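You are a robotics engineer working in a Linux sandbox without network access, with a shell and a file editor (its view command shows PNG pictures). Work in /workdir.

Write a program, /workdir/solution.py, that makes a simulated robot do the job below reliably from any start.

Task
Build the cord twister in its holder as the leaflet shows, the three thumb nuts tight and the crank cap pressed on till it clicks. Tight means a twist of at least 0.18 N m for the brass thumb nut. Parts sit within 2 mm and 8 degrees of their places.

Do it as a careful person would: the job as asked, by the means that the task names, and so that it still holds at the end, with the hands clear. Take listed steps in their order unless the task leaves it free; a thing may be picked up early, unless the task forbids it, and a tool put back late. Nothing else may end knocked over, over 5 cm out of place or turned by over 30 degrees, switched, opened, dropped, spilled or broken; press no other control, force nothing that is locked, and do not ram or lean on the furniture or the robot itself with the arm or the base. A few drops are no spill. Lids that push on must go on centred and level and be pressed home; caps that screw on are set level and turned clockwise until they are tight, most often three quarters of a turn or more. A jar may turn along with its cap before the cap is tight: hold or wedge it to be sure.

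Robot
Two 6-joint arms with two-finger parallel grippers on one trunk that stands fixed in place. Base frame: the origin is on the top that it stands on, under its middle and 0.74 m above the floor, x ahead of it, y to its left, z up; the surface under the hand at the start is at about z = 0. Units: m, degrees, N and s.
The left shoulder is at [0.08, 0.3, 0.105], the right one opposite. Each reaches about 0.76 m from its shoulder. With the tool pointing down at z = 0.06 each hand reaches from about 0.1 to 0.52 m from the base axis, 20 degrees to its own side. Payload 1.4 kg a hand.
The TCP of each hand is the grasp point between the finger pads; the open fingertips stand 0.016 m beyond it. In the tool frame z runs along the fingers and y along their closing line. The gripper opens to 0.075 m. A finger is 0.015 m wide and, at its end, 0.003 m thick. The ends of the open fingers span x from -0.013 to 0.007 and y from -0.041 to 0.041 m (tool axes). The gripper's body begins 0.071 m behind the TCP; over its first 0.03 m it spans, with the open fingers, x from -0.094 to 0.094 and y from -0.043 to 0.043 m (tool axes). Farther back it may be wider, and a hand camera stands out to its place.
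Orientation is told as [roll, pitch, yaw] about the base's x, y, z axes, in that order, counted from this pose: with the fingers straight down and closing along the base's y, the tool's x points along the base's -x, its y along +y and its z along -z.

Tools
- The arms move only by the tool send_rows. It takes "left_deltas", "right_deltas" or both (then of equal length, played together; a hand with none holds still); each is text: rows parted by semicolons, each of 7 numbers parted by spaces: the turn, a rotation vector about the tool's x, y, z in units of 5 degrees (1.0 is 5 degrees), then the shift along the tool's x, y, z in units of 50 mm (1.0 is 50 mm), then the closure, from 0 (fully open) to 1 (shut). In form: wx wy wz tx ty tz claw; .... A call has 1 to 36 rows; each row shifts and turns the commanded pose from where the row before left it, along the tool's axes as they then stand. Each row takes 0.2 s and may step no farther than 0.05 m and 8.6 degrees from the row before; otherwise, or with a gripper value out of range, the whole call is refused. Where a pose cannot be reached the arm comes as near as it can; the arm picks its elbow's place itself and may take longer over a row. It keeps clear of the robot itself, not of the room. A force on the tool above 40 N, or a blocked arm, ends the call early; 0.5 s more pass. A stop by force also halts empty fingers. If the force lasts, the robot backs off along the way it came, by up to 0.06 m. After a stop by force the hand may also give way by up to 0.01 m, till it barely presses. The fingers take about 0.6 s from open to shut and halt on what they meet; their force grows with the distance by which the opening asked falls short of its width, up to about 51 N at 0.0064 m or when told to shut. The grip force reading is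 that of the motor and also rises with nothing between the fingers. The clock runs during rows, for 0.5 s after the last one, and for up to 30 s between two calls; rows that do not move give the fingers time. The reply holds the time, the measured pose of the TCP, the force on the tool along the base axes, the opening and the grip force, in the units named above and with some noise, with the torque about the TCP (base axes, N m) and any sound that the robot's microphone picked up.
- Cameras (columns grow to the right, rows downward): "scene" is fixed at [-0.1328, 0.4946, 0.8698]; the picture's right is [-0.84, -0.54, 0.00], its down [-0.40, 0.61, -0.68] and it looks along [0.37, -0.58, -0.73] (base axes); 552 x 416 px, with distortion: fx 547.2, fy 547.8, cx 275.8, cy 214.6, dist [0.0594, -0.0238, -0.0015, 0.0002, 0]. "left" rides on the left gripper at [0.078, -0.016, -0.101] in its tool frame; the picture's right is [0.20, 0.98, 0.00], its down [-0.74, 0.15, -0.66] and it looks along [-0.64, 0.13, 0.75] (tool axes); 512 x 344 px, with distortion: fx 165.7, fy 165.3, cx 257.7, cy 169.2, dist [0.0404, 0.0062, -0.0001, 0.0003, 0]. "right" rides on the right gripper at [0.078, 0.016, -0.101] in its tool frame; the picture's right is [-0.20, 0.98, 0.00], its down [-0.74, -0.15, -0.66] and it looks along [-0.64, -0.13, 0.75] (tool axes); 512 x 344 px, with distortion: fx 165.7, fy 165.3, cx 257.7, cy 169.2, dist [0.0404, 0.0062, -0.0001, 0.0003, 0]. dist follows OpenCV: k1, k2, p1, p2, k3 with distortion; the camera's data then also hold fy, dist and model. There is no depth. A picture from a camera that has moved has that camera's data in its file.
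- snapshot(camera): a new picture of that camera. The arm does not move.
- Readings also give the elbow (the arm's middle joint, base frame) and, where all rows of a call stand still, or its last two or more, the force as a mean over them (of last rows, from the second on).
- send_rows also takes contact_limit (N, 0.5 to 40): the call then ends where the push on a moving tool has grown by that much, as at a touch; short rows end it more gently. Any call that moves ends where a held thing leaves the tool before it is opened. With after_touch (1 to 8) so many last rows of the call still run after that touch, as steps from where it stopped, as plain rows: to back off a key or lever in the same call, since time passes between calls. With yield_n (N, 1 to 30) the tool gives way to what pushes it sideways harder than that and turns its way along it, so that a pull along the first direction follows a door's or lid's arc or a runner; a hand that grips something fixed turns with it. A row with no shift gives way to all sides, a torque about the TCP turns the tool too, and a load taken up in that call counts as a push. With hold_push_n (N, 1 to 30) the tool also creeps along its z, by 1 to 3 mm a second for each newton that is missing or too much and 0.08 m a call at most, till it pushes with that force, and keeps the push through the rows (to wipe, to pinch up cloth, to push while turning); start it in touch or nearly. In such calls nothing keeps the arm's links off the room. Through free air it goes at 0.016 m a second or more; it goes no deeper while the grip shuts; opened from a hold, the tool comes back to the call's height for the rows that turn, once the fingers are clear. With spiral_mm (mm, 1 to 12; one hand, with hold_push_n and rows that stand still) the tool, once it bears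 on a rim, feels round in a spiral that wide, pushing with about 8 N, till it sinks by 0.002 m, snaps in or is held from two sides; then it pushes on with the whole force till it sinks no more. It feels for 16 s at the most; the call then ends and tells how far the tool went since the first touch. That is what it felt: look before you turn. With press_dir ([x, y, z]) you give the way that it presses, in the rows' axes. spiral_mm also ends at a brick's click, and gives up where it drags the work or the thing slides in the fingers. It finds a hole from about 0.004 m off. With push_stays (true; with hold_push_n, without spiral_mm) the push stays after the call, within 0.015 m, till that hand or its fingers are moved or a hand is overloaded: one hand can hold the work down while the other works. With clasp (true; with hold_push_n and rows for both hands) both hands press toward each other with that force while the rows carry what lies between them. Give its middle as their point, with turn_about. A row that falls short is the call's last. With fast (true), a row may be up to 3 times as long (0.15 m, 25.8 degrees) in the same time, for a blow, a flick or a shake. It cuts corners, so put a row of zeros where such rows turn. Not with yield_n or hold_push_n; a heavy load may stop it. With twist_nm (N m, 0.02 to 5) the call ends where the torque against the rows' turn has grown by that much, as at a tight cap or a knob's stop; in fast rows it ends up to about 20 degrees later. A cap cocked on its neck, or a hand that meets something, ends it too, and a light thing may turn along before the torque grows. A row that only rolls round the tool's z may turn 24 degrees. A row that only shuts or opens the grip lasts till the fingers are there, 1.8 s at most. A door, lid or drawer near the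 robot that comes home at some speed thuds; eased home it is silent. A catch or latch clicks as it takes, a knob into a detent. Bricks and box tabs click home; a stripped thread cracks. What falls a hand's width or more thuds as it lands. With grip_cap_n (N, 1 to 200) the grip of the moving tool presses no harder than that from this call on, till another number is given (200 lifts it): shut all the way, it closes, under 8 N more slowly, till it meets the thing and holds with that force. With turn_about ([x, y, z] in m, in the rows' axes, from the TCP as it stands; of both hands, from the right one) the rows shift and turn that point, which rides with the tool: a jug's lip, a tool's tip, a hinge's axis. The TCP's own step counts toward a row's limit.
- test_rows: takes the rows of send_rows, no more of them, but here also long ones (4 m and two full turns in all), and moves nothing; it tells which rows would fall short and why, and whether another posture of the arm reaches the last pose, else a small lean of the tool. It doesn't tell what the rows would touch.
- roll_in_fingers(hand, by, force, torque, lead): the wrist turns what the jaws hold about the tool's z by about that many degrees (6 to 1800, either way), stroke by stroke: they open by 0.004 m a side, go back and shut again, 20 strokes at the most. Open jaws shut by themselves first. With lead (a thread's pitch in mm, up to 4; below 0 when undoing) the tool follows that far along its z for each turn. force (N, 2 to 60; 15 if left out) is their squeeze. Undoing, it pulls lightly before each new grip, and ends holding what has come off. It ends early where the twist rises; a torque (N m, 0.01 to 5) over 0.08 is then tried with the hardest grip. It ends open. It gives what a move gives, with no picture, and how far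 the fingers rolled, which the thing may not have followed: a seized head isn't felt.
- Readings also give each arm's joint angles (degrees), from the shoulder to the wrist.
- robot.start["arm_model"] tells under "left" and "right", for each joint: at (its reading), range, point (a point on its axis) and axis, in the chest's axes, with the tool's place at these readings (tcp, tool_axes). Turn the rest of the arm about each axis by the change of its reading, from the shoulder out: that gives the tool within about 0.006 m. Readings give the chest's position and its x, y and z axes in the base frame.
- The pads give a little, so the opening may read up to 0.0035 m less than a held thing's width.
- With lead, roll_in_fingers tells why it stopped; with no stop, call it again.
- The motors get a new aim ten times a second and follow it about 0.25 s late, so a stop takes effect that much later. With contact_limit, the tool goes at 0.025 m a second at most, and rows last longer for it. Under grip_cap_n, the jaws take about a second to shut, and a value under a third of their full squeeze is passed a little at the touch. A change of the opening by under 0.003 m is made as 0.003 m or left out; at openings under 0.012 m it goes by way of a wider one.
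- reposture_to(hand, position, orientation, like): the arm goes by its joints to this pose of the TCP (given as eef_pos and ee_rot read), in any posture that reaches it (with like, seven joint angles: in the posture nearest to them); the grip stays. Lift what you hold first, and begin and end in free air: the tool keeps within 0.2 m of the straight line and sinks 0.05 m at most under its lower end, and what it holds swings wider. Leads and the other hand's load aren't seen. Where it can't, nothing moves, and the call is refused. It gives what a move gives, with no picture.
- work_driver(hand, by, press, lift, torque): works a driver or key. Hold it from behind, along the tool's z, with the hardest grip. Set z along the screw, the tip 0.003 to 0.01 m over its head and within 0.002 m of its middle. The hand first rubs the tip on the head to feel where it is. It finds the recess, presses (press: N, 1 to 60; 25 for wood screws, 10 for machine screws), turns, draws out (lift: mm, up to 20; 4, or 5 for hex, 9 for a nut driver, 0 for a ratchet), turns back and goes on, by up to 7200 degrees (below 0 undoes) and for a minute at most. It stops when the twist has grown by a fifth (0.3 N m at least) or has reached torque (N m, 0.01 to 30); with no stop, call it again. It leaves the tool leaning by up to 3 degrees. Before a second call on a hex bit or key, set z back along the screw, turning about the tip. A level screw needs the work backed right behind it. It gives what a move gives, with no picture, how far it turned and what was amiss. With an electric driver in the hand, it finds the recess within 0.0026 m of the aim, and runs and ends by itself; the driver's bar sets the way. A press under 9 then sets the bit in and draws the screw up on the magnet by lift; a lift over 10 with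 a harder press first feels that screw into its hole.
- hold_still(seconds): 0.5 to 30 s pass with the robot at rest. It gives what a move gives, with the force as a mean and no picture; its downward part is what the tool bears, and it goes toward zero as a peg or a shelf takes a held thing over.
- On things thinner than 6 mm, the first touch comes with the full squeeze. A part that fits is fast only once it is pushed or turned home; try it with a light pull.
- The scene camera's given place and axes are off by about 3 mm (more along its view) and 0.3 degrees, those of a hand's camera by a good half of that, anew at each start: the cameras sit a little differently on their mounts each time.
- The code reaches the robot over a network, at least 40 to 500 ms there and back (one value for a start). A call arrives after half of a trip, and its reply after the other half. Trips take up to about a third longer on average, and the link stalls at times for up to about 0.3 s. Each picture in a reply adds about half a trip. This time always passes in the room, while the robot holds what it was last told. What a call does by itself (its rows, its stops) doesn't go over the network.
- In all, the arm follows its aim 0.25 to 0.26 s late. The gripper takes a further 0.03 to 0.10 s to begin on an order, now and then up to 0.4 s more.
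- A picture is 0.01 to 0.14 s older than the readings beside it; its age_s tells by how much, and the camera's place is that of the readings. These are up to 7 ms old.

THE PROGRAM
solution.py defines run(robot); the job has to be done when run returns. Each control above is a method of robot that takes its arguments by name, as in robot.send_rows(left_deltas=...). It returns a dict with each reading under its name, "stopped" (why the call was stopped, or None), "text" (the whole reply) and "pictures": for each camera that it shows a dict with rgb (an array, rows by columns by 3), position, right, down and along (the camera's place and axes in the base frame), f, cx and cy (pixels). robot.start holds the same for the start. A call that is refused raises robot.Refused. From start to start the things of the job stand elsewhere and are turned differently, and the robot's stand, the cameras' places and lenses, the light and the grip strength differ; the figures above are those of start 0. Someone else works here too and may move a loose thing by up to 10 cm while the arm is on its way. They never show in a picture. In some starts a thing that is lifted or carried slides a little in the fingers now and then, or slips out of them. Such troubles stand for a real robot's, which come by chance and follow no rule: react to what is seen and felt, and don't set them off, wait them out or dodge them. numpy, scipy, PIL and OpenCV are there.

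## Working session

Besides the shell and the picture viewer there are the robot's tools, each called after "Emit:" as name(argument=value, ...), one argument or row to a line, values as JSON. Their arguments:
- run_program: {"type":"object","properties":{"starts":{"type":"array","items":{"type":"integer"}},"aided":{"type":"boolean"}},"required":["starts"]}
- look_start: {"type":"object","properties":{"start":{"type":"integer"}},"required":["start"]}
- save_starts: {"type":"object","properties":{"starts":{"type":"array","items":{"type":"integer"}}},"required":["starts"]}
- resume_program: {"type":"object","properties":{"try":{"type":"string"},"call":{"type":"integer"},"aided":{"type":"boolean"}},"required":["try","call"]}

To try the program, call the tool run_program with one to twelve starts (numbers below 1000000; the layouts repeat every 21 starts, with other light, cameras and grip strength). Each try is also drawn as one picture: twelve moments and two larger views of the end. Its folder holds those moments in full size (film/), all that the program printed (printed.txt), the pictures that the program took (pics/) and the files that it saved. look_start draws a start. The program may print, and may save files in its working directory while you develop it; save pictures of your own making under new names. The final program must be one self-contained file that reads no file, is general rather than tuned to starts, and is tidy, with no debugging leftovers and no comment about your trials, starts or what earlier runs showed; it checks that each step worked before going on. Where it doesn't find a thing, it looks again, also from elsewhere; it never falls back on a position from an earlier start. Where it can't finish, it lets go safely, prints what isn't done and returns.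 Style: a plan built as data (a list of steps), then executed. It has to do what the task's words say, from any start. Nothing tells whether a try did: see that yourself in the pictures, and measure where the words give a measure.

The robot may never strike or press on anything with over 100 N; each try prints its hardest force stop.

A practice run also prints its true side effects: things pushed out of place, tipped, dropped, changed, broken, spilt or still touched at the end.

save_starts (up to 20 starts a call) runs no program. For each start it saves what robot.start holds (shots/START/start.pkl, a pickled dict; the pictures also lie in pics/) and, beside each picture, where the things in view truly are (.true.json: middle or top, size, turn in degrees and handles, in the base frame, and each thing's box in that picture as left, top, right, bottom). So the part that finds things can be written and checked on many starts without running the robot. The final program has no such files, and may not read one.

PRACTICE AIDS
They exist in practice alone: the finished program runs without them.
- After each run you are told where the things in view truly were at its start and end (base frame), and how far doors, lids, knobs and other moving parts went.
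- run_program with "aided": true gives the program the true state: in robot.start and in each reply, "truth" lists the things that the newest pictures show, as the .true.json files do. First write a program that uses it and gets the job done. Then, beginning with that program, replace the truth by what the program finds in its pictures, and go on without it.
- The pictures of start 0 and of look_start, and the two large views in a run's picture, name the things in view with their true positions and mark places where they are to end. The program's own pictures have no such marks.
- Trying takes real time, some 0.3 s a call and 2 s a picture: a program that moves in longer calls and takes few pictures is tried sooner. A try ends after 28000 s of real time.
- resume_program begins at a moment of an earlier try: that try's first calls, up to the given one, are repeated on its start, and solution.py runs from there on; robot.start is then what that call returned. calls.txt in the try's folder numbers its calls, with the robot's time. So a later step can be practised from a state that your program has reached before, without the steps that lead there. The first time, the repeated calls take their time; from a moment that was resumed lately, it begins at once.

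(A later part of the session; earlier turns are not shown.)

```bash
cd /workdir; cat src/p_job.py; cat dev/full.py
```

```text
# ---------------------------------------------------------------- the job

@dataclass(frozen=True)
class Seat:
    """Where a part belongs (mm, in the holder's frame), how far over that it first meets its mate, and how it gets home."""

    kind: Kind
    at: tuple
    z: float
    mouth: float
    method: callable
    force: float = 2
    yaws: tuple = tuple(range(0, 360, 15))
    headroom: float = 10
    sweep: float = 0

    @property
    def rise(self):
        return self.mouth + self.headroom

    def frames(self, origin):
        return origin @ pose(axis_turn(2, np.radians(self.yaws)), np.array([*self.at, self.z]) * MM)

    def has(self, part, origin):
        frames = self.frames(origin)
        if part.kind is self.kind and part.kind.either_way_up:
            part.frame = realigned(part.kind, frames[0], part.frame)
        steps = np.abs(difference(part.frame, frames))
        upright = tilt_of(part.frame) < 8 * DEG if part.kind.round else steps[:, 3:].max(1).min() < (2 if part.kind is PADDLE else 8) * DEG
        return part.kind is self.kind and steps[0, :3].max() < 2.5 * MM and upright


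class Job(Bench):
    """The steps of the job. Each one checks its result, and may be begun again after a trouble."""

    def __init__(self, robot):
        super().__init__(robot)
        self.handling, self.lifted, self.pinion_phase = None, None, 0.0

    def begin(self, move):
        self.handling = Handling(self, move)
        return self.handling

    def recover(self):
        if self.handling:
            self.handling.abandon()
        self.handling = None

    def find_parts(self):
        self.search(self.views)
        self.seek(KINDS)

    def make_sure(self, kinds):
        """Looks closely at the loose parts that were seen poorly or lie oddly, and seeks those that are gone."""
        for _ in range(4):
            for part in self.loose():
                odd = np.abs(tilt_of(part.frame) / DEG - np.array(part.kind.rests)).min() > 6
                if part.kind in kinds and part in self.parts and not part.inspected and (odd or part.score < SURE or part.kind is CAP):
                    self.inspect(part)
            if not set(kinds) & set(self.missing()):
                break
            self.seek(kinds)
            if set(kinds) & set(self.missing()):
                break

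    def near_holder(self):
        return [part for part in self.loose() if norm((part.heart - self.origin[:3, 3])[:2]) < 0.12 + part.kind.size]

    def grasp_cost(self, part, solids):
        move = Planner(self, part, solids).pick_up()
        return move.cost / 2 if move else 20

    def lift_paddle(self):
        """Takes the paddle aside if a part is trapped under it, or may be hidden there."""
        def trapped(part):
            bare = np.array(sum((other.solids for other in self.loose() if other is not part), self.room + self.supports))
            cost = self.grasp_cost(part, None)
            return cost > 6 and self.grasp_cost(part, bare) < cost - 3

        if not self.lifted:
            if not (self.missing() or any(map(trapped, self.near_holder()))):
                return
            planner = Planner(self, self.paddle)
            for holds in planner.takes:
                holds.costs += 2 * (holds.arm.side == "right")
            move = best_move(self.paddle, planner.takes, planner.holds(self.origin[None], PADDLE_SEAT.rise * MM))
            if not move:
                raise Trouble("the paddle cannot be lifted")
            self.begin(replace(move, way_up=PADDLE_SEAT.rise * MM * UP)).take()
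            self.lifted, self.handling = self.handling, None
        self.lifted.hold_aside()
        views = []
        for elevations in ((60, 88), (40, 70), (40, 70)):
            views += self.look_at(place(self.origin, 20 * MM * UP), 0.13, elevations, views)
        self.search(views)
        for part in self.near_holder():
            if part in self.parts:
                part.frame = identify(part.kind.lead.colour, part.heart, views, self.solids(part)).frame

    def clear_holder(self):
        """Moves away the parts that could hardly be taken from beside the finished twister."""
        twister = [*PADDLE.solids(self.origin), post(self.origin, 66, (DECK, 106)), post(self.origin, 8, (DECK, 135))]
        for _ in range(12):
            self.make_sure({part.kind for part in self.near_holder()})
            costs = {part: (self.grasp_cost(part, None), self.grasp_cost(part, np.r_[self.solids(part), twister])) for part in self.near_holder()}
            hemmed = [part for part, (now, later) in costs.items() if later > max(4, now + 1.5)]
            if not hemmed:
                break
            part = min(hemmed, key=lambda part: costs[part][0])
            self.relay(Planner(self, part).towards(next(seat for seat in SEATS if seat.kind is part.kind), False)[0])

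    def replace_paddle(self):
        if self.lifted:
            self.handling, self.lifted = self.lifted, None
            self.bring_home(PADDLE_SEAT)
        elif not self.paddle.seated:
            self.fit(PADDLE_SEAT)

    def relay(self, move):
        if not move:
            raise Trouble("a part cannot be taken where it lies")
        self.begin(move).take()
        self.handling.lay_down()
        self.handling = None

    def fit(self, seat):
        """Brings a loose part of the right kind into a seat, by way of the table if it has to be turned over."""
        for _ in range(6):
            self.make_sure([seat.kind])
            parts = self.loose(seat.kind)
            if not parts:
                raise Unfinished(f"a {seat.kind.name} was not found")
            for part in parts:
                if seat.has(part, self.origin):
                    part.frame, part.seated = min(seat.frames(self.origin), key=lambda frame: norm(difference(frame, part.frame))), True
                    return
            plans = (Planner(self, part).towards(seat) for part in sorted(parts, key=lambda part: -part.score))
            move, direct = next((plan for plan in plans if plan[0]), (None, False))
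            if move and direct:
                self.begin(move).take()
                return self.bring_home(seat)
            self.relay(move)
        raise Trouble(f"no good hold was found for a {seat.kind.name}")

    def bring_home(self, seat):
        handling = self.handling
        for tries_left in (2, 1, 0):
            try:
                handling.carry(seat.rise)
                seat.method(handling, seat)
                break
            except Stuck:
                if not tries_left:
                    raise
                handling.withdraw(seat.rise)
        handling.release()
        handling.confirm()
        self.handling = None

    def align_pinions(self):
        """Turns the pinions till their teeth stand alike, so that the drive gear can mesh with all three."""
        pinions = [part for part in self.parts if part.kind is PINION]
        for _ in range(6):
            views = self.look_at(place(self.origin, 77 * MM * UP), 0.12, (78, 90))
            for view in views:
                register(view, self.origin, [], self.solids())
            if not views:
                continue
            phases = np.array([tooth_phase(PINION, pose(self.origin[:3, :3], part.frame[:3, 3]), views, self.solids(part))[0] for part in pinions])
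            middle = min(phases, key=lambda phase: np.abs(wrap(phases - phase, 30 * DEG)).sum())
            offsets = wrap(phases - middle, 30 * DEG)
            if np.ptp(offsets) < 7 * DEG:
                self.pinion_phase = middle + (offsets.max() + offsets.min()) / 2
                return
            worst = np.abs(offsets).argmax()
            self.spin(pinions[worst], np.delete(offsets, worst).mean() - offsets[worst])
        raise Trouble("the pinions' teeth could not be aligned")

    def spin(self, part, angle):
        planner = Planner(self, part)
        for holds in planner.takes:
            holds.costs[holds.grips != part.kind.grips[1]] = np.inf
        move = planner.pick_up()
        if not move:
            raise Trouble(f"a {part.kind.name} cannot be turned")
        handling = self.begin(move)
        handling.grasp()
        first = handling.spin
        handling.sweep(0, angle, 0, step=3 * DEG)
        handling.sweep(angle, 2 * angle + first - handling.spin, 0)
        handling.release()
        self.handling = None

    def fit_drive(self, seat):
        self.align_pinions()
        self.fit(seat)

    def tighten(self, seat):
        frame = seat.frames(self.origin)[0]
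        part = min((part for part in self.parts if part.kind is NUT), key=lambda part: norm(part.heart - frame[:3, 3]))
        part.frame = frame
        move, stroke = max((widest_stroke(arm, part, self.solids(part)) for arm in self.arms), key=lambda choice: choice[1])
        if stroke < 60 * DEG:
            raise Unfinished("there is no room to turn a thumb nut")
        self.begin(move).screw_down(stroke)
        self.handling.confirm()
        self.handling = None

    def stand_clear(self):
        for arm in self.arms:
            self.park(arm)


@dataclass(frozen=True)
class Step:
    name: str
    action: callable
    seat: Seat = None


PADDLE_SEAT = Seat(PADDLE, (0, 0), 0, 7, Handling.slip_in, yaws=(0,), headroom=18)
BUSH_SEATS = [Seat(BUSH, tuple(at), 51, 8, Handling.slip_in, force=8) for at in BUSH_HOLES]
PINION_SEATS = [Seat(PINION, tuple(at), 31.5, 36, Handling.slip_in, yaws=tuple(range(0, 360, 30))) for at in BUSH_HOLES]
DRIVE_SEAT = Seat(DRIVE, (0, 0), 51, 9, Handling.mesh_in, force=3, headroom=23)
SPACER_SEATS = [Seat(SPACER, tuple(at), DECK, 47, Handling.slip_in) for at in STUDS]
COVER_SEAT = Seat(COVER, (0, 0), 87, 44, Handling.steer_down, force=3, yaws=(0, 120, 240), headroom=12)
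NUT_STARTS = [Seat(NUT, tuple(at), 97.5, 8.5, Handling.slip_in) for at in STUDS]
NUT_SEATS = [replace(seat, z=92) for seat in NUT_STARTS]
CRANK_SEAT = Seat(CRANK, (0, 0), 110, 21, Handling.turn_in, force=4, yaws=(-90,), headroom=12, sweep=100)
CAP_SEAT = Seat(CAP, (0, 0), 122, 9, Handling.click_on)
SEATS = (*BUSH_SEATS, *PINION_SEATS, DRIVE_SEAT, *SPACER_SEATS, COVER_SEAT, *NUT_STARTS, CRANK_SEAT, CAP_SEAT)

PLAN = (
    Step("survey the table", Job.survey),
    Step("find the parts", Job.find_parts),
    Step("lift the paddle off parts under it", Job.lift_paddle),
    Step("clear the holder", Job.clear_holder),
    Step("paddle in its holder", Job.replace_paddle),
    *(Step(f"bush {k + 1}", Job.fit, seat) for k, seat in enumerate(BUSH_SEATS)),
    *(Step(f"pinion {k + 1}", Job.fit, seat) for k, seat in enumerate(PINION_SEATS)),
    Step("drive gear", Job.fit_drive, DRIVE_SEAT),
    *(Step(f"spacer {k + 1}", Job.fit, seat) for k, seat in enumerate(SPACER_SEATS)),
    Step("cover", Job.fit, COVER_SEAT),
    *(Step(f"thumb nut {k + 1} on its stud", Job.fit, seat) for k, seat in enumerate(NUT_STARTS)),
    *(Step(f"thumb nut {k + 1} tight", Job.tighten, seat) for k, seat in enumerate(NUT_SEATS)),
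    Step("crank", Job.fit, CRANK_SEAT),
    Step("crank cap", Job.fit, CAP_SEAT),
    Step("hands clear", Job.stand_clear),
)
TRIES = 8


def carry_out(job, step):
    for _ in range(TRIES):
        try:
            job.recover()
            return step.action(job, step.seat) if step.seat else step.action(job)
        except Trouble as trouble:
            print(f"{step.name}: {trouble}")
    raise Unfinished("it went wrong too often")


def run(robot):
    job = Job(robot)
    for done, step in enumerate(PLAN):
        try:
            carry_out(job, step)
        except (Unfinished, robot.Refused) as reason:
            print(f"Stopped at '{step.name}': {reason}. Not done: " + ", ".join(left.name for left in PLAN[done:]) + ".")
            return
    print("The cord twister is built.")
"dev harness: runs the plan with logs and saved states"
import sys;sys.path.insert(0,'/workdir/dev')
from off2 import *
import io,functools
np.set_printoptions(precision=1,suppress=True,linewidth=250)
KN={k.name:k for k in KINDS+(PADDLE,RACK,TRAY)}
class P(pickle.Pickler):
    def persistent_id(s,o):
        if isinstance(o,Kind): return o.name
        if isinstance(o,Rec): return 'robot'
def save(o,path): P(open(path,'wb')).dump(o)
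def restore(path,r=None):
    class U(pickle.Unpickler):
        def persistent_load(s,n): return r if n=='robot' else KN[n]
    return U(open(path,'rb')).load()
def slim(j,path,**more):
    V=j.views; j.views=[]; save(dict(job=j,**more),path); j.views=V
sn=lambda k:k.name.split()[-1] if k is not PINION and k is not DRIVE else k.name.split()[0]
ln=lambda T:np.degrees(np.arccos(-T[2,2]))
G={}
def loc(p): return np.rint(place(inverse(G['job'].origin),p)/MM).astype(int)
def nearest_truth(kind,F):
    j,r=G['job'],G['r']; M=true_frame(j.origin); c=place(F,(kind.points.min(0)+kind.points.max(0))/2)
    T=[t for t in r.truth or [] if KIND.get(t['name'],PADDLE if 'paddle' in t['name'] and 'holder' not in t['name'] else None) is kind and 'centre' in t]
    if not T: return ''
    t=min(T,key=lambda t:norm(place(M,t['centre'])-c)); return 'T%s t%s'%((c-place(M,t['centre']))/MM,t.get('tilt'))
def desc(p): return '%s%s t%d s%.2f'%(sn(p.kind),loc(p.heart),tilt_of(p.frame)/DEG,p.score)
def hook(cls,name,after=None,before=None):
    f=getattr(cls,name)
    @functools.wraps(f)
    def g(s,*a,**k):
        x=before(s,*a,**k) if before else None; t=time.process_time(); o=f(s,*a,**k)
        if after: after(s,o,x,time.process_time()-t,*a,**k)
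        return o
    setattr(cls,name,g)
def install(r):
    log=r.log; G['r']=r; G['pics']=[]
    hook(Bench,'look',lambda s,v,x,t,a:(setattr(v,'call',r.n),setattr(v,'truth',r.truth),G['pics'].append({k:y for k,y in v.__dict__.items() if k not in('rgb','arm','open')}|dict(side=a.side,opening=a.opening,held=a.held and a.held.kind.name)),G.__setitem__('view',v)))
    hook(Bench,'inspect',lambda s,o,x,t,p,*a:log('inspect',x,'->',o and desc(o),o and nearest_truth(o.kind,o.frame),'%.0fs'%t),lambda s,p,*a:desc(p))
    hook(Bench,'search',lambda s,o,x,t,V:log('search',len(V),'%.0fs'%t,'new',[desc(p) for p in s.loose() if p not in x],'missing',[sn(k) for k in s.missing()]),lambda s,V:list(s.parts))
    def mv(m): return m and '%s %s c%.1f g%s o%d %s leans %d %d to %s t%d'%(desc(m.part),m.arm.side,m.cost,m.grip.width,m.opening/MM,np.rint(inverse(m.hand)[:3,3]/MM),ln(m.start@m.hand),ln(m.goal@m.hand),loc(m.goal[:3,3]),tilt_of(m.goal)/DEG)
    hook(Planner,'towards',lambda s,o,x,t,*a:log('PLAN',mv(o[0]) or 'NONE '+desc(s.part),'direct' if o[1] else 'relay','%.0fs'%t))
    hook(Job,'grasp_cost',lambda s,o,x,t,p,S:log('cost',desc(p),S is not None,'%.1f'%o))
    co=sol.colour_overlap
    def co2(*a): G['overlap']=o=co(*a); return o
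    sol.colour_overlap=co2
    hook(Handling,'grasp',lambda s,o,x,t:log('grasp ov%.2f open%.1f f%.0f'%(G['overlap'][0],s.arm.opening/MM,s.arm.reply[s.arm.side+'_finger_force']),difference(s.frame,s.move.start)[:3]/MM))
    def meas(s,o,x,t):
        log('measure',rot6(s.arm.tool).T@difference(s.frame,shifted(s.arm.tool,s.offset)@inverse(x))/U6,'sd',np.sqrt(np.diag(s.doubt)),'off',s.offset/MM,nearest_truth(s.kind,s.frame),'%.0fs'%t); G['shots'].append(label(draw(o,s.kind,s.frame,size=max(.05,2.4*s.kind.size),out=200),r.n))
    hook(Handling,'measure',meas,lambda s:s.hand)
    hook(Handling,'miss',lambda s,o,x,t,look=True:look and log('  miss',o,nearest_truth(s.kind,s.frame)))
    hook(Handling,'stir',lambda s,o,x,t,*a:log('  stir',np.array(a),s.miss(False)))
    hook(Handling,'sweep',lambda s,o,x,t,a,b,*c,**k:(b<a or s.kind is not NUT) and log('  sweep %d %d'%(a/DEG,b/DEG),o,'%.1f'%(s.spin/DEG),s.miss(False),'tw',s.arm.twist,'op%.1f'%(s.arm.opening/MM)))
    hook(Handling,'tighten',lambda s,o,x,t,st,fr:log('  tighten',o,'free%.2f'%fr,'%.0f'%(s.spin/DEG),[c[3].get(s.arm.side+'_ft_torque',[0]*3)[2] for c in r.calls[x:]]),lambda s,*a:len(r.calls))
    def conf(s):
        try: f0(s)
        finally: log('confirm ov%.2f'%G['overlap'][0],nearest_truth(s.kind,s.goal)); G['shots'].append(label(draw(G['view'],s.kind,s.goal,size=max(.05,2.4*s.kind.size),out=200),r.n))
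    f0=Handling.confirm; Handling.confirm=conf
    hook(Handling,'lay_down',lambda s,o,x,t:log('laid',desc(s.part),s.part.inspected,nearest_truth(s.kind,s.part.frame)))
    hook(Job,'bring_home',None,lambda s,seat:(slim(s,'h%d.pkl'%r.n,step=G['step'],call=r.n),log('HOME h%d'%r.n)))
    tp=sol.tooth_phase
    def tp2(k,*a): o=tp(k,*a); log('  phase',sn(k),'%.1f %.2f'%(o[0]/DEG,o[1])); return o
    sol.tooth_phase=tp2
    oe=sol.open_end
    def oe2(*a): o=oe(*a); log('  open_end %.2f'%o); return o
    sol.open_end=oe2
    sol.print=lambda *a:(log('TROUBLE',*a))
    G['shots']=[]
def label(im,n): cv2.putText(im,str(n),(2,14),0,.5,(255,0,255),1); return im
def rot6(T): return np.kron(np.eye(2),T[:3,:3])
def pic(run,call,job=None):
    "a View of a run's picture"
    d=[d for d in pickle.load(open(run+'/pics.pkl','rb')) if d['call']==call][0]; v=View.__new__(View); v.__dict__.update(d)
    v.rgb=np.ascontiguousarray(cv2.imread(glob.glob(run+'/pics/*%03d_%s.png'%(call,d['side']))[0])[...,::-1]); v.open=np.ones(v.rgb.shape[:2],bool)
    job=job or restore(run+'/last.pkl')['job']; v.arm=[a for a in job.arms if a.side==d['side']][0]; p=v.pose; v.pose=v.arm.mount
    cover_up(v,[skin(c,10) for c,_ in hand_pieces(d['opening'],v.arm.sign)[:-2]],4); v.pose=p; return v
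def runner(state=None,upto=99,first=None,extra=None):
    def run(robot):
        r=Rec(robot); install(r); k0=0; home=False
        if state:
            D=restore('/workdir/runs/'+state,r); job=D['job']; k0=D['step']; r.n=D['call']; home=os.path.basename(state)[0]=='h'
            if k0==1: job.views=[thaw(d,sol,{a.side:a for a in job.arms}) for d in pickle.load(open('/workdir/runs/'+os.path.dirname(state)+'/views.pkl','rb'))]
        else: job=Job(r)
        G['job']=job; ok=False
        try:
            if first: first(job,r)
            for k,step in list(enumerate(PLAN))[k0:upto]:
                G['step']=k
                if home:
                    home=False
                    try: job.bring_home(step.seat or PADDLE_SEAT); continue
                    except Trouble as e: r.log('TROUBLE',e)
                r.log('STEP s%d'%k,step.name,'cpu%d'%time.process_time()); slim(job,'s%d.pkl'%k,step=k,call=r.n)
                if k==1: pickle.dump([freeze(v) for v in job.views],open('views.pkl','wb'))
                carry_out(job,step)
            ok=True
            if extra: extra(job,r)
        except Exception as e: r.log('FAILED',traceback.format_exc()[-700:] if not isinstance(e,Unfinished) else e)
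        slim(job,'last.pkl',step=G.get('step',0)+ok,call=r.n); pickle.dump(G['pics'],open('pics.pkl','wb')); pickle.dump(r.calls,open('calls.pkl','wb'))
        if G['shots']: sheet(G['shots'],8,'shots.png')
        r.log('END',ok,'cpu%d'%time.process_time()); print('ok' if ok else 'FAILED at %s'%PLAN[G.get('step',0)].name)
    return run
```

```bash
cd /workdir; cat src/a_geom.py src/b_camera.py src/c_calib.py
```

```text
import functools
import math
from dataclasses import dataclass, field, replace

import cv2
import numpy as np
import scipy.sparse.csgraph
from scipy import ndimage, sparse, spatial
from scipy.spatial.transform import Rotation

cv2.setNumThreads(1)

# ---------------------------------------------------------------- geometry

MM = 0.001
DEG = math.pi / 180
EX, EY, UP = np.eye(3)
TOOL_DOWN = np.diag([-1.0, 1.0, -1.0])


def norm(v):
    return np.linalg.norm(v, axis=-1)


def unit(v):
    v = np.asarray(v, float)
    return v / np.maximum(norm(v), 1e-12)[..., None]


def dot(a, b):
    return (a * b).sum(-1)


def wrap(angle, period=2 * math.pi):
    return (angle + period / 2) % period - period / 2


def heading(angle):
    angle = np.asarray(angle, float)
    return np.stack([np.cos(angle), np.sin(angle), 0 * angle], -1)


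def angle_between(a, b):
    return np.arccos(np.clip(dot(unit(a), unit(b)), -1, 1))


def turn(rotvec):
    return Rotation.from_rotvec(np.array(rotvec, float)).as_matrix()


def turn_vector(matrix):
    return Rotation.from_matrix(matrix).as_rotvec()


def axis_turn(axis, angle):
    """Rotation matrices about the x, y or z axis (0, 1, 2) for any array of angles."""
    c, s = np.cos(angle), np.sin(angle)
    i, j = (axis + 1) % 3, (axis + 2) % 3
    m = np.zeros(np.shape(angle) + (3, 3))
    m[..., axis, axis] = 1
    m[..., i, i] = m[..., j, j] = c
    m[..., j, i], m[..., i, j] = s, -s
    return m


def shortest_turn(a, b):
    """The smallest rotation that takes direction a to direction b."""
    axis = np.cross(a, b)
    if norm(axis) < 1e-9:
        axis = np.cross(a, EX if abs(a[0]) < 0.9 else EY)
    return turn(unit(axis) * angle_between(a, b))


def pose(rotation=None, position=(0, 0, 0)):
    """Homogeneous 4 x 4 matrices from rotations and positions."""
    rotation = np.eye(3) if rotation is None else np.asarray(rotation)
    position = np.asarray(position, float)
    m = np.zeros(np.broadcast_shapes(rotation.shape[:-2], position.shape[:-1]) + (4, 4))
    m[..., :3, :3], m[..., :3, 3], m[..., 3, 3] = rotation, position, 1
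    return m


def inverse(m):
    back = np.swapaxes(m[..., :3, :3], -1, -2)
    return pose(back, -(back @ m[..., :3, 3:])[..., 0])


def place(m, points):
    """Points of a body carried to one or many poses."""
    points = np.asarray(points, float)
    if points.ndim == 1:
        return m[..., :3, :3] @ points + m[..., :3, 3]
    return points @ np.swapaxes(m[..., :3, :3], -1, -2) + m[..., None, :3, 3]


def shifted(m, shift):
    return pose(m[..., :3, :3], m[..., :3, 3] + shift)


def nudged(m, step):
    """A pose shifted by step[:3] and turned about its own origin by step[3:], in base axes."""
    return pose(turn(step[3:]) @ m[:3, :3], m[:3, 3] + step[:3])


def difference(a, b):
    """The step that nudges pose b into pose a."""
    rotation = a[..., :3, :3] @ np.swapaxes(b[..., :3, :3], -1, -2)
    return np.concatenate([a[..., :3, 3] - b[..., :3, 3], turn_vector(rotation)], -1)


def turned_about(m, point, rotvec):
    rotation = turn(rotvec)
    return pose(rotation, point - rotation @ point) @ m


def flat_pose(x, y, yaw, z=0.0):
    return pose(axis_turn(2, yaw), (x, y, z))


def yaw_of(m):
    return math.atan2(m[1, 0], m[0, 0])


def tool_rotation(azimuth, lean, bank=0.0):
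    """Fingers down with the camera behind them, leaning forward along the azimuth, then sideways."""
    return axis_turn(2, azimuth) @ axis_turn(0, bank) @ axis_turn(1, -np.asarray(lean)) @ TOOL_DOWN


# ---------------------------------------------------------------- kinematics

BASE_X, BASE_Y = 0.06, 0.3
SHOULDER = np.array([0.02, 0.0, 0.105])
UPPER_ARM = 0.264
FOREARM = np.array([0.245, 0.0, 0.06])
WRIST = 0.074
WRIST_TO_TCP = np.array([0.044, 0.0, 0.1663])
LINK_MASSES = (1.5, 1.0, 0.47, 0.4, 0.7)


def chain(q):
    """Tool pose and joint centres (shoulder, elbow, wrist pitch, wrist cross) over the arm's foot."""
    q = np.asarray(q, float)
    swing = axis_turn(2, q[..., 0])
    upper = swing @ axis_turn(1, q[..., 1])
    fore = upper @ axis_turn(1, q[..., 2] - math.pi / 2)
    wrist = fore @ axis_turn(1, q[..., 3] - math.pi / 2)
    hand = wrist @ axis_turn(0, q[..., 4]) @ axis_turn(2, q[..., 5]) @ TOOL_DOWN
    shoulder = swing @ SHOULDER
    elbow = shoulder + upper[..., 2] * UPPER_ARM
    pitch = elbow + fore @ FOREARM
    cross = pitch - wrist[..., 2] * WRIST
    return pose(hand, cross + hand @ WRIST_TO_TCP), np.stack([shoulder, elbow, pitch, cross], -2)


def solve_chain(tool):
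    """Joint angles, elbow up, for tool poses over the arm's foot; NaN out of reach."""
    cross = place(tool, -WRIST_TO_TCP)
    q1 = np.arctan2(cross[..., 1], cross[..., 0])
    m = axis_turn(2, -q1) @ tool[..., :3, :3] @ TOOL_DOWN
    slope = np.arctan2(m[..., 0, 2], m[..., 2, 2])
    q5 = -np.arcsin(np.clip(m[..., 1, 2], -1, 1))
    q6 = np.arctan2(m[..., 1, 0], m[..., 1, 1])
    out = np.hypot(cross[..., 0], cross[..., 1]) + WRIST * np.sin(slope) - SHOULDER[0]
    high = cross[..., 2] + WRIST * np.cos(slope) - SHOULDER[2]
    fore = norm(FOREARM)
    with np.errstate(invalid="ignore"):
        bend = np.arccos((out ** 2 + high ** 2 - UPPER_ARM ** 2 - fore ** 2) / (2 * UPPER_ARM * fore))
    q2 = np.arctan2(out, high) - np.arctan2(fore * np.sin(bend), UPPER_ARM + fore * np.cos(bend))
    q3 = bend + math.atan2(FOREARM[2], FOREARM[0])
    return np.stack([q1, q2, q3, slope + math.pi - q2 - q3, q5, q6], -1)


def joint_axes(q):
    """A point on each joint's axis, the axes, and the tool pose."""
    tool, centres = chain(q)
    level = heading(q[..., 0] + math.pi / 2)
    across = unit(np.cross(level, centres[..., 2, :] - centres[..., 3, :]))
    axes = np.stack([UP + 0 * level, level, level, level, across, -tool[..., :3, 2]], -2)
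    points = np.concatenate([0 * centres[..., :1, :], centres, centres[..., 3:, :]], -2)
    return points, axes, tool


def gravity_torques(q):
    points, axes, tool = joint_axes(np.asarray(q, float))
    p = np.moveaxis(points, -2, 0)
    middles = [(p[1] + p[2]) / 2, (p[2] + p[3]) / 2, (p[3] + p[4]) / 2, p[4], place(tool, (-0.035, 0, -0.11))]
    torques = np.zeros(np.shape(q))
    for link, (mass, middle) in enumerate(zip(LINK_MASSES, middles)):
        moment = dot(axes, np.cross(middle[..., None, :] - points, -9.81 * mass * UP))
        torques[..., :link + 2] += moment[..., :link + 2]
    return torques


# ---------------------------------------------------------------- pictures

class View:
    """One picture, its lens and the best estimate of where it was taken from."""

    def __init__(self, picture, arm=None):
        self.rgb = np.ascontiguousarray(picture["rgb"])
        self.focal = np.array([picture["f"], picture.get("fy", picture["f"])], float)
        self.middle = np.array([picture["cx"], picture["cy"]], float)
        self.dist = np.array(picture.get("dist", np.zeros(5)), float)
        self.size = np.array(self.rgb.shape[1::-1])
        self.pose, self.arm, self.arm_solids = np.eye(4), arm, np.zeros((0, 16))
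        self.open = np.ones(self.rgb.shape[:2], bool)

    def white(self):
        """The colour of a well lit grey thing in this picture."""
        return self.arm.tint * np.percentile(self.rgb[::3, ::3, 1][self.open[::3, ::3]], 75)

    @property
    def eye(self):
        return self.pose[:3, 3]

    def blocks(self, solids):
        """Solids that may hide things in this picture: the given ones, and the arms as they then stood."""
        return np.concatenate([solids, self.arm_solids])

    def local(self, points):
        return (np.asarray(points, float) - self.eye) @ self.pose[:3, :3]

    def project(self, points):
        c = self.local(points)
        depth = np.maximum(c[..., 2], 1e-4)
        x, y = np.clip(c[..., 0] / depth, -3, 3), np.clip(c[..., 1] / depth, -3, 3)
        k1, k2, p1, p2, k3 = self.dist
        r = x * x + y * y
        gain = 1 + np.minimum(r, 4 if k2 >= 0 else 1) * (k1 + np.minimum(r, 4 if k2 >= 0 else 1) * (k2 + r * k3))
        u = x * gain + 2 * p1 * x * y + p2 * (r + 2 * x * x)
        v = y * gain + p1 * (r + 2 * y * y) + 2 * p2 * x * y
        return np.stack([u, v], -1) * self.focal + self.middle

    def slopes(self, pixels):
        """Undistorted x/z and y/z of pixels."""
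        pixels = np.asarray(pixels, float)
        lens = np.array([[self.focal[0], 0, self.middle[0]], [0, self.focal[1], self.middle[1]], [0, 0, 1]])
        stop = (cv2.TERM_CRITERIA_COUNT, 12, 0)
        flat = cv2.undistortPointsIter(pixels.reshape(-1, 1, 2), lens, self.dist, None, None, stop)
        return flat.reshape(pixels.shape)

    def rays(self, pixels):
        slopes = self.slopes(pixels)
        return unit(np.concatenate([slopes, np.ones_like(slopes[..., :1])], -1) @ self.pose[:3, :3].T)

    def on_level(self, pixels, height):
        rays = self.rays(pixels)
        return self.eye + rays * (height - self.eye[2]) / rays[..., 2:]

    def shows(self, pixels, margin=2):
        """Whether pixels lie in the picture and off the hand's own fingers."""
        inside = ((pixels >= margin) & (pixels <= self.size - 1 - margin)).all(-1)
        at = np.clip(np.rint(pixels).astype(int), 0, self.size - 1)
        return inside & self.open[at[..., 1], at[..., 0]]

    def gradient(self, points):
        """How the pixels of points move as the points do: (n, 2, 3)."""
        moved = self.project(points[:, None] + 1e-5 * np.eye(4, 3))
        return (moved[:, :3] - moved[:, 3:]).transpose(0, 2, 1) / 1e-5


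def sample(image, pixels):
    """Image values at an array of pixels."""
    flat = np.asarray(pixels, np.float32).reshape(-1, 2)
    if not len(flat):
        return np.zeros(pixels.shape[:-1] + image.shape[2:], np.float32)
    grid = np.resize(flat, (-(-len(flat) // 256), 256, 2))
    values = cv2.remap(image, grid, None, cv2.INTER_LINEAR, borderMode=cv2.BORDER_REPLICATE).astype(np.float32)
    return values.reshape((-1,) + image.shape[2:])[:len(flat)].reshape(pixels.shape[:-1] + image.shape[2:])


def level_grid(x_range, y_range, step, height=0.0):
    x, y = np.meshgrid(np.arange(*x_range, step), np.arange(*y_range, step), indexing="ij")
    return np.stack([x, y, np.full_like(x, height)], -1)


def edge_equations(view, points, tangents, tolerance, favour):
    """Looks across each model edge point for the picture's edge.

    favour gives, for the colours on both sides of a place, how much that looks like the edge sought. The result is
    weighted equations, rows @ (shift of each point) = misses, and for each point how well an edge lies on it.
    """
    pixels, slope = view.project(points), view.gradient(points)
    along = unit(np.einsum("nab,nb->na", slope, tangents))
    normals = np.stack([-along[:, 1], along[:, 0]], 1)
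    reach = max(1.5, 2.5 * tolerance)
    steps = np.arange(-2 * math.ceil(reach) - 4, 2 * math.ceil(reach) + 5) * 0.5
    lines = pixels[:, None] + steps[:, None] * normals[:, None] + np.array([-0.8, 0, 0.8])[:, None, None, None] * along[:, None]
    profile = sample(view.rgb, lines).mean(0)
    strength = norm(profile[:, 4:] - profile[:, :-4] + profile[:, 3:-1] - profile[:, 1:-3])
    peaks = (strength[:, 1:-1] >= strength[:, :-2]) & (strength[:, 1:-1] > strength[:, 2:])
    merit = peaks * favour(profile[:, :-6], profile[:, 6:])
    best = (merit * np.sqrt(strength[:, 1:-1]) * np.exp(-0.5 * (steps[3:-3] / reach) ** 2)).argmax(1)
    rows = np.arange(len(points))
    before, top, after = (strength[rows, best + k] for k in range(3))
    offsets = steps[3 + best] + 0.25 * np.clip((before - after) / np.minimum(before - 2 * top + after, -1e-6), -1, 1)
    clear = view.shows(pixels + offsets[:, None] * normals)
    support = clear * merit[rows, best] * np.clip((top - 8) / 25, 0, 1) / (1 + (offsets / tolerance / 1.5) ** 2)
    weight = np.sqrt(support / (1 + (offsets / tolerance / 1.5) ** 2)) / 0.5
    return np.einsum("na,nab->nb", normals, slope) * weight[:, None], offsets * weight, support


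def darkening(left, right):
    return np.clip((left - right)[..., :2].sum(-1) / 20, 0, 1)


def circle(radius, count, middle=(0, 0, 0)):
    """Points and counter-clockwise tangents of a level circle."""
    angles = (np.arange(count) + 0.5) * 2 * math.pi / count
    return np.asarray(middle) + radius * heading(angles), heading(angles + math.pi / 2)


def polyline(corners, spacing):
    """Points and tangents along straight pieces."""
    points, tangents = [], []
    for a, b in zip(np.asarray(corners, float), np.asarray(corners, float)[1:]):
        count = max(1, round(norm(b - a) / spacing))
        points.append(a + (np.arange(count)[:, None] + 0.5) / count * (b - a))
        tangents.append(np.tile(unit(b - a), (count, 1)))
    return np.concatenate(points), np.concatenate(tangents)


def joined(pieces):
    return tuple(np.concatenate(column) for column in zip(*pieces))


# ---------------------------------------------------------------- where an arm truly is

CAMERA_TURN = {"right": (-0.51518, -0.63271, 1.68977), "left": (-0.5997, -0.48825, 1.3037)}


class Body:
    """Turns an arm's readings into true poses and back.

    The errors are joint offsets, a shifted and tilted foot, a shifted camera mount and joints that
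    bend under gravity. All are fitted from the pictures at each start.
    """

    SPREAD = np.concatenate([np.array([1, 1.5, 1.5, 4, 3, 4]) * DEG, [15 * MM] * 3, [1.5 * DEG] * 3,
                             [2.5 * MM] * 3, [0.06 * DEG] * 3, np.array([0.01, 0.03, 0.08, 0.3, 0.8, 1]) * DEG])
    PLAY = np.array([0.14, 0.03, 0.03, 0.1, 0.1, 0.08]) * DEG

    def __init__(self, side, start):
        self.side = side
        self.sign = 1 if side == "right" else -1
        self.foot = np.array([BASE_X, -self.sign * BASE_Y, 0.0])
        ranges = np.radians(np.array(start["arm_model"][side]["range"])[[0, 1, 3, 4, 5, 6]])
        ranges[4] -= math.pi / 2
        self.limits = np.sort(ranges * np.array([self.sign, 1, 1, 1, -self.sign, -self.sign])[:, None])
        self.told_mount = pose(turn(CAMERA_TURN[side]), (0.0776, self.sign * 0.016, -0.1012))
        self.errors = np.zeros(len(self.SPREAD))

    def read_pose(self, reply):
        angles = Rotation.from_euler("xyz", reply[self.side + "_ee_rot"], degrees=True)
        return pose(angles.as_matrix() @ TOOL_DOWN, reply[self.side + "_eef_pos"])

    def told_pose(self, q):
        return shifted(chain(q)[0], self.foot)

    def told_joints(self, tool):
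        return solve_chain(shifted(tool, -self.foot))

    def parts(self, q, errors=None):
        e = self.errors if errors is None else errors
        bend = e[:6] + e[18:24] * gravity_torques(q)
        return pose(turn(e[9:12]), self.foot + e[6:9]), bend, nudged(self.told_mount, e[12:18])

    @property
    def mount(self):
        return nudged(self.told_mount, self.errors[12:18])

    def true_chain(self, q):
        foot, bend, _ = self.parts(q)
        tool, centres = chain(q + bend)
        return foot @ tool, place(foot, centres)

    def true_pose(self, q):
        return self.true_chain(q)[0]

    def camera(self, q, errors=None):
        foot, bend, mount = self.parts(q, errors)
        return foot @ chain(q + bend)[0] @ mount

    def doubt(self, q):
        """The covariance of the camera's pose that the joints' play leaves."""
        slopes = difference(self.camera(q + np.diag(self.PLAY)), self.camera(q))
        return slopes.T @ slopes + np.diag(np.repeat((0.4 * MM, 0.05 * DEG), 3) ** 2)

    def joints(self, tool):
        """The readings at which the tool truly has the given poses; NaN out of reach."""
        q = solve_chain(inverse(self.parts(np.zeros(6))[0]) @ tool)
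        return q - self.parts(q - self.errors[:6])[1]

    def slack(self, q):
        """How far joints are from their nearest limit; negative beyond it or out of reach."""
        room = np.minimum(q - self.limits[:, 0], self.limits[:, 1] - q).min(-1)
        return np.nan_to_num(room, nan=-1.0)


def feature_tracks(views):
    """Corners seen in three or more views: rows of (view, point), their pixels, and the points."""
    finder = cv2.SIFT_create(900, contrastThreshold=0.015, enable_precise_upscale=True)
    found = []
    for view in views:
        keys, codes = finder.detectAndCompute(cv2.cvtColor(view.rgb, cv2.COLOR_RGB2GRAY), view.open.astype(np.uint8))
        small = [i for i, key in enumerate(keys) if key.size < 12]
        pixels = np.array([keys[i].pt for i in small]).reshape(-1, 2)
        codes = np.sqrt(codes[small] / codes[small].sum(1, keepdims=True)) if len(small) > 20 else None
        found.append((pixels, codes))
    first = np.cumsum([0] + [len(pixels) for pixels, _ in found])
    rays = [view.rays(pixels) if len(pixels) else np.zeros((0, 3)) for view, (pixels, _) in zip(views, found)]
    links = [np.zeros((0, 2), int)]
    for i, (a, (a_pixels, a_codes)) in enumerate(zip(views, found)):
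        for j, (b, (b_pixels, b_codes)) in enumerate(zip(views[:i], found)):
            if a_codes is None or b_codes is None:
                continue
            unlike = 1 - a_codes @ b_codes.T
            nearest = unlike.argmin(1)
            two = np.partition(unlike, 1, axis=1)[:, :2]
            plane = unit(np.cross(b.eye - a.eye, rays[i]))
            pairs = np.flatnonzero((two[:, 0] < 0.62 * two[:, 1]) & (unlike.argmin(0)[nearest] == np.arange(len(two)))
                                   & (np.abs(dot(plane, rays[j][nearest])) < 0.22))
            if len(pairs) < 13:
                continue
            _, agree = cv2.findEssentialMat(a.slopes(a_pixels[pairs]), b.slopes(b_pixels[nearest[pairs]]),
                                            np.eye(3), cv2.RANSAC, 0.999, 0.006)
            if agree is not None and agree.sum() >= 11:
                pairs = pairs[agree[:, 0] > 0]
                links.append(np.stack([first[i] + pairs, first[j] + nearest[pairs]], 1))
    links = np.concatenate(links)
    graph = sparse.coo_matrix((np.ones(len(links)), links.T), shape=(first[-1],) * 2)
    group = sparse.csgraph.connected_components(graph, directed=False)[1]
    owner = np.repeat(np.arange(len(views)), np.diff(first))
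    all_rays, all_pixels = np.concatenate(rays), np.concatenate([pixels for pixels, _ in found])
    eyes = np.array([view.eye for view in views])
    rows, points = [], []
    for label in np.flatnonzero(np.bincount(group) >= 3):
        members = np.flatnonzero(group == label)
        point, firmness = meeting_point(eyes[owner[members]], all_rays[members])
        sight = point - eyes[owner[members]]
        if (len(set(owner[members])) == len(members) and firmness > 0.004 and norm(sight).min() > 0.05
                and angle_between(sight, all_rays[members]).max() < 0.2):
            rows += [(owner[m], len(points), m) for m in members]
            points.append(point)
    rows = np.array(rows, int).reshape(-1, 3)
    return rows[:, :2], all_pixels[rows[:, 2]], np.array(points).reshape(-1, 3)


def meeting_point(eyes, rays):
    across = np.eye(3) - rays[:, :, None] * rays[:, None, :]
    total = across.sum(0)
    point = np.linalg.solve(total + 1e-9 * np.eye(3), np.einsum("nij,nj->i", across, eyes))
    return point, np.linalg.eigvalsh(total)[0] / len(rays)


class Survey:
    """Bundle adjustment of both arms' errors from features shared by the pictures and from known edges."""

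    PLAY = np.array([0.4 * MM] * 3 + [0.08 * DEG] * 3)

    def __init__(self, bodies, views):
        self.bodies, self.views = bodies, views
        self.rows, self.pixels, self.points = feature_tracks(views)
        self.extra = np.zeros((len(views), 6))

    def pose_views(self):
        """Sets the views' poses from the unknowns; gives how the poses move with them."""
        count = len(Body.SPREAD)
        link = np.zeros((len(self.views), 6, count * len(self.bodies) + self.extra.size))
        link[:, :, -self.extra.size:] = np.eye(self.extra.size).reshape(-1, 6, self.extra.size)
        for b, body in enumerate(self.bodies):
            own = [i for i, view in enumerate(self.views) if view.arm is body]
            q = np.array([self.views[i].q for i in own])
            poses = body.camera(q)
            for k, step in enumerate(np.eye(count) * 1e-5):
                link[own, :, b * count + k] = difference(body.camera(q, body.errors + step), poses) / 1e-5
            for i, camera in zip(own, poses):
                self.views[i].pose = nudged(camera, self.extra[i])
        return link.reshape(self.extra.size, -1)

    def adjust(self, tolerances, edge_terms=None):
        """One Gauss-Newton step for each outlier tolerance (pixels)."""
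        size = self.extra.size
        spread = np.concatenate([Body.SPREAD] * len(self.bodies) + [self.PLAY] * len(self.views))
        which, point = self.rows.T
        for tolerance in tolerances:
            link = self.pose_views()
            miss, slope = np.zeros((len(which), 2)), np.zeros((len(which), 2, 3))
            for i, view in enumerate(self.views):
                own = which == i
                miss[own] = self.pixels[own] - view.project(self.points[point[own]])
                slope[own] = view.gradient(self.points[point[own]])
            weight = 1 / (0.5 * np.sqrt(1 + dot(miss, miss) / tolerance ** 2))
            miss, slope = miss * weight[:, None], slope * weight[:, None, None]
            sight = self.points[point] - np.array([view.eye for view in self.views])[which]
            on_view = np.concatenate([-slope, np.cross(slope, sight[:, None])], 2)
            by_view = sparse.bsr_matrix((on_view, which, np.arange(len(which) + 1)), shape=(miss.size, size))
            by_point = sparse.bsr_matrix((slope, point, np.arange(len(which) + 1)), shape=(miss.size, self.points.size))
            blocks = np.tile(np.eye(3) * 100.0, (len(self.points), 1, 1))
            np.add.at(blocks, point, slope.transpose(0, 2, 1) @ slope)
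            loose = sparse.bsr_matrix((np.linalg.inv(blocks), np.arange(len(blocks)), np.arange(len(blocks) + 1)))
            mixed, pull = by_view.T @ by_point, by_point.T @ miss.ravel()
            firm = (by_view.T @ by_view - mixed @ loose @ mixed.T).toarray()
            push = by_view.T @ miss.ravel() - mixed @ (loose @ pull)
            for i, view in enumerate(self.views if edge_terms else []):
                rows, misses = edge_terms(view, tolerance)
                firm[6 * i:6 * i + 6, 6 * i:6 * i + 6] += rows.T @ rows
                push[6 * i:6 * i + 6] += rows.T @ misses
            now = np.concatenate([body.errors for body in self.bodies] + [self.extra.ravel()])
            step = np.linalg.solve(link.T @ firm @ link + np.diag(spread ** -2), link.T @ push - now / spread ** 2)
            for body, change in zip(self.bodies, step[:-size].reshape(len(self.bodies), -1)):
                body.errors = body.errors + change
            self.extra += step[-size:].reshape(-1, 6)
            self.points += (loose @ (pull - mixed.T @ (link @ step))).reshape(-1, 3)
        self.pose_views()

    def carry(self, motion):
        """Moves the whole solution rigidly."""
        for body in self.bodies:
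            foot = motion @ body.parts(np.zeros(6))[0]
            body.errors[6:12] = difference(foot, pose(position=body.foot))
        self.points = place(motion, self.points)
        self.pose_views()
```

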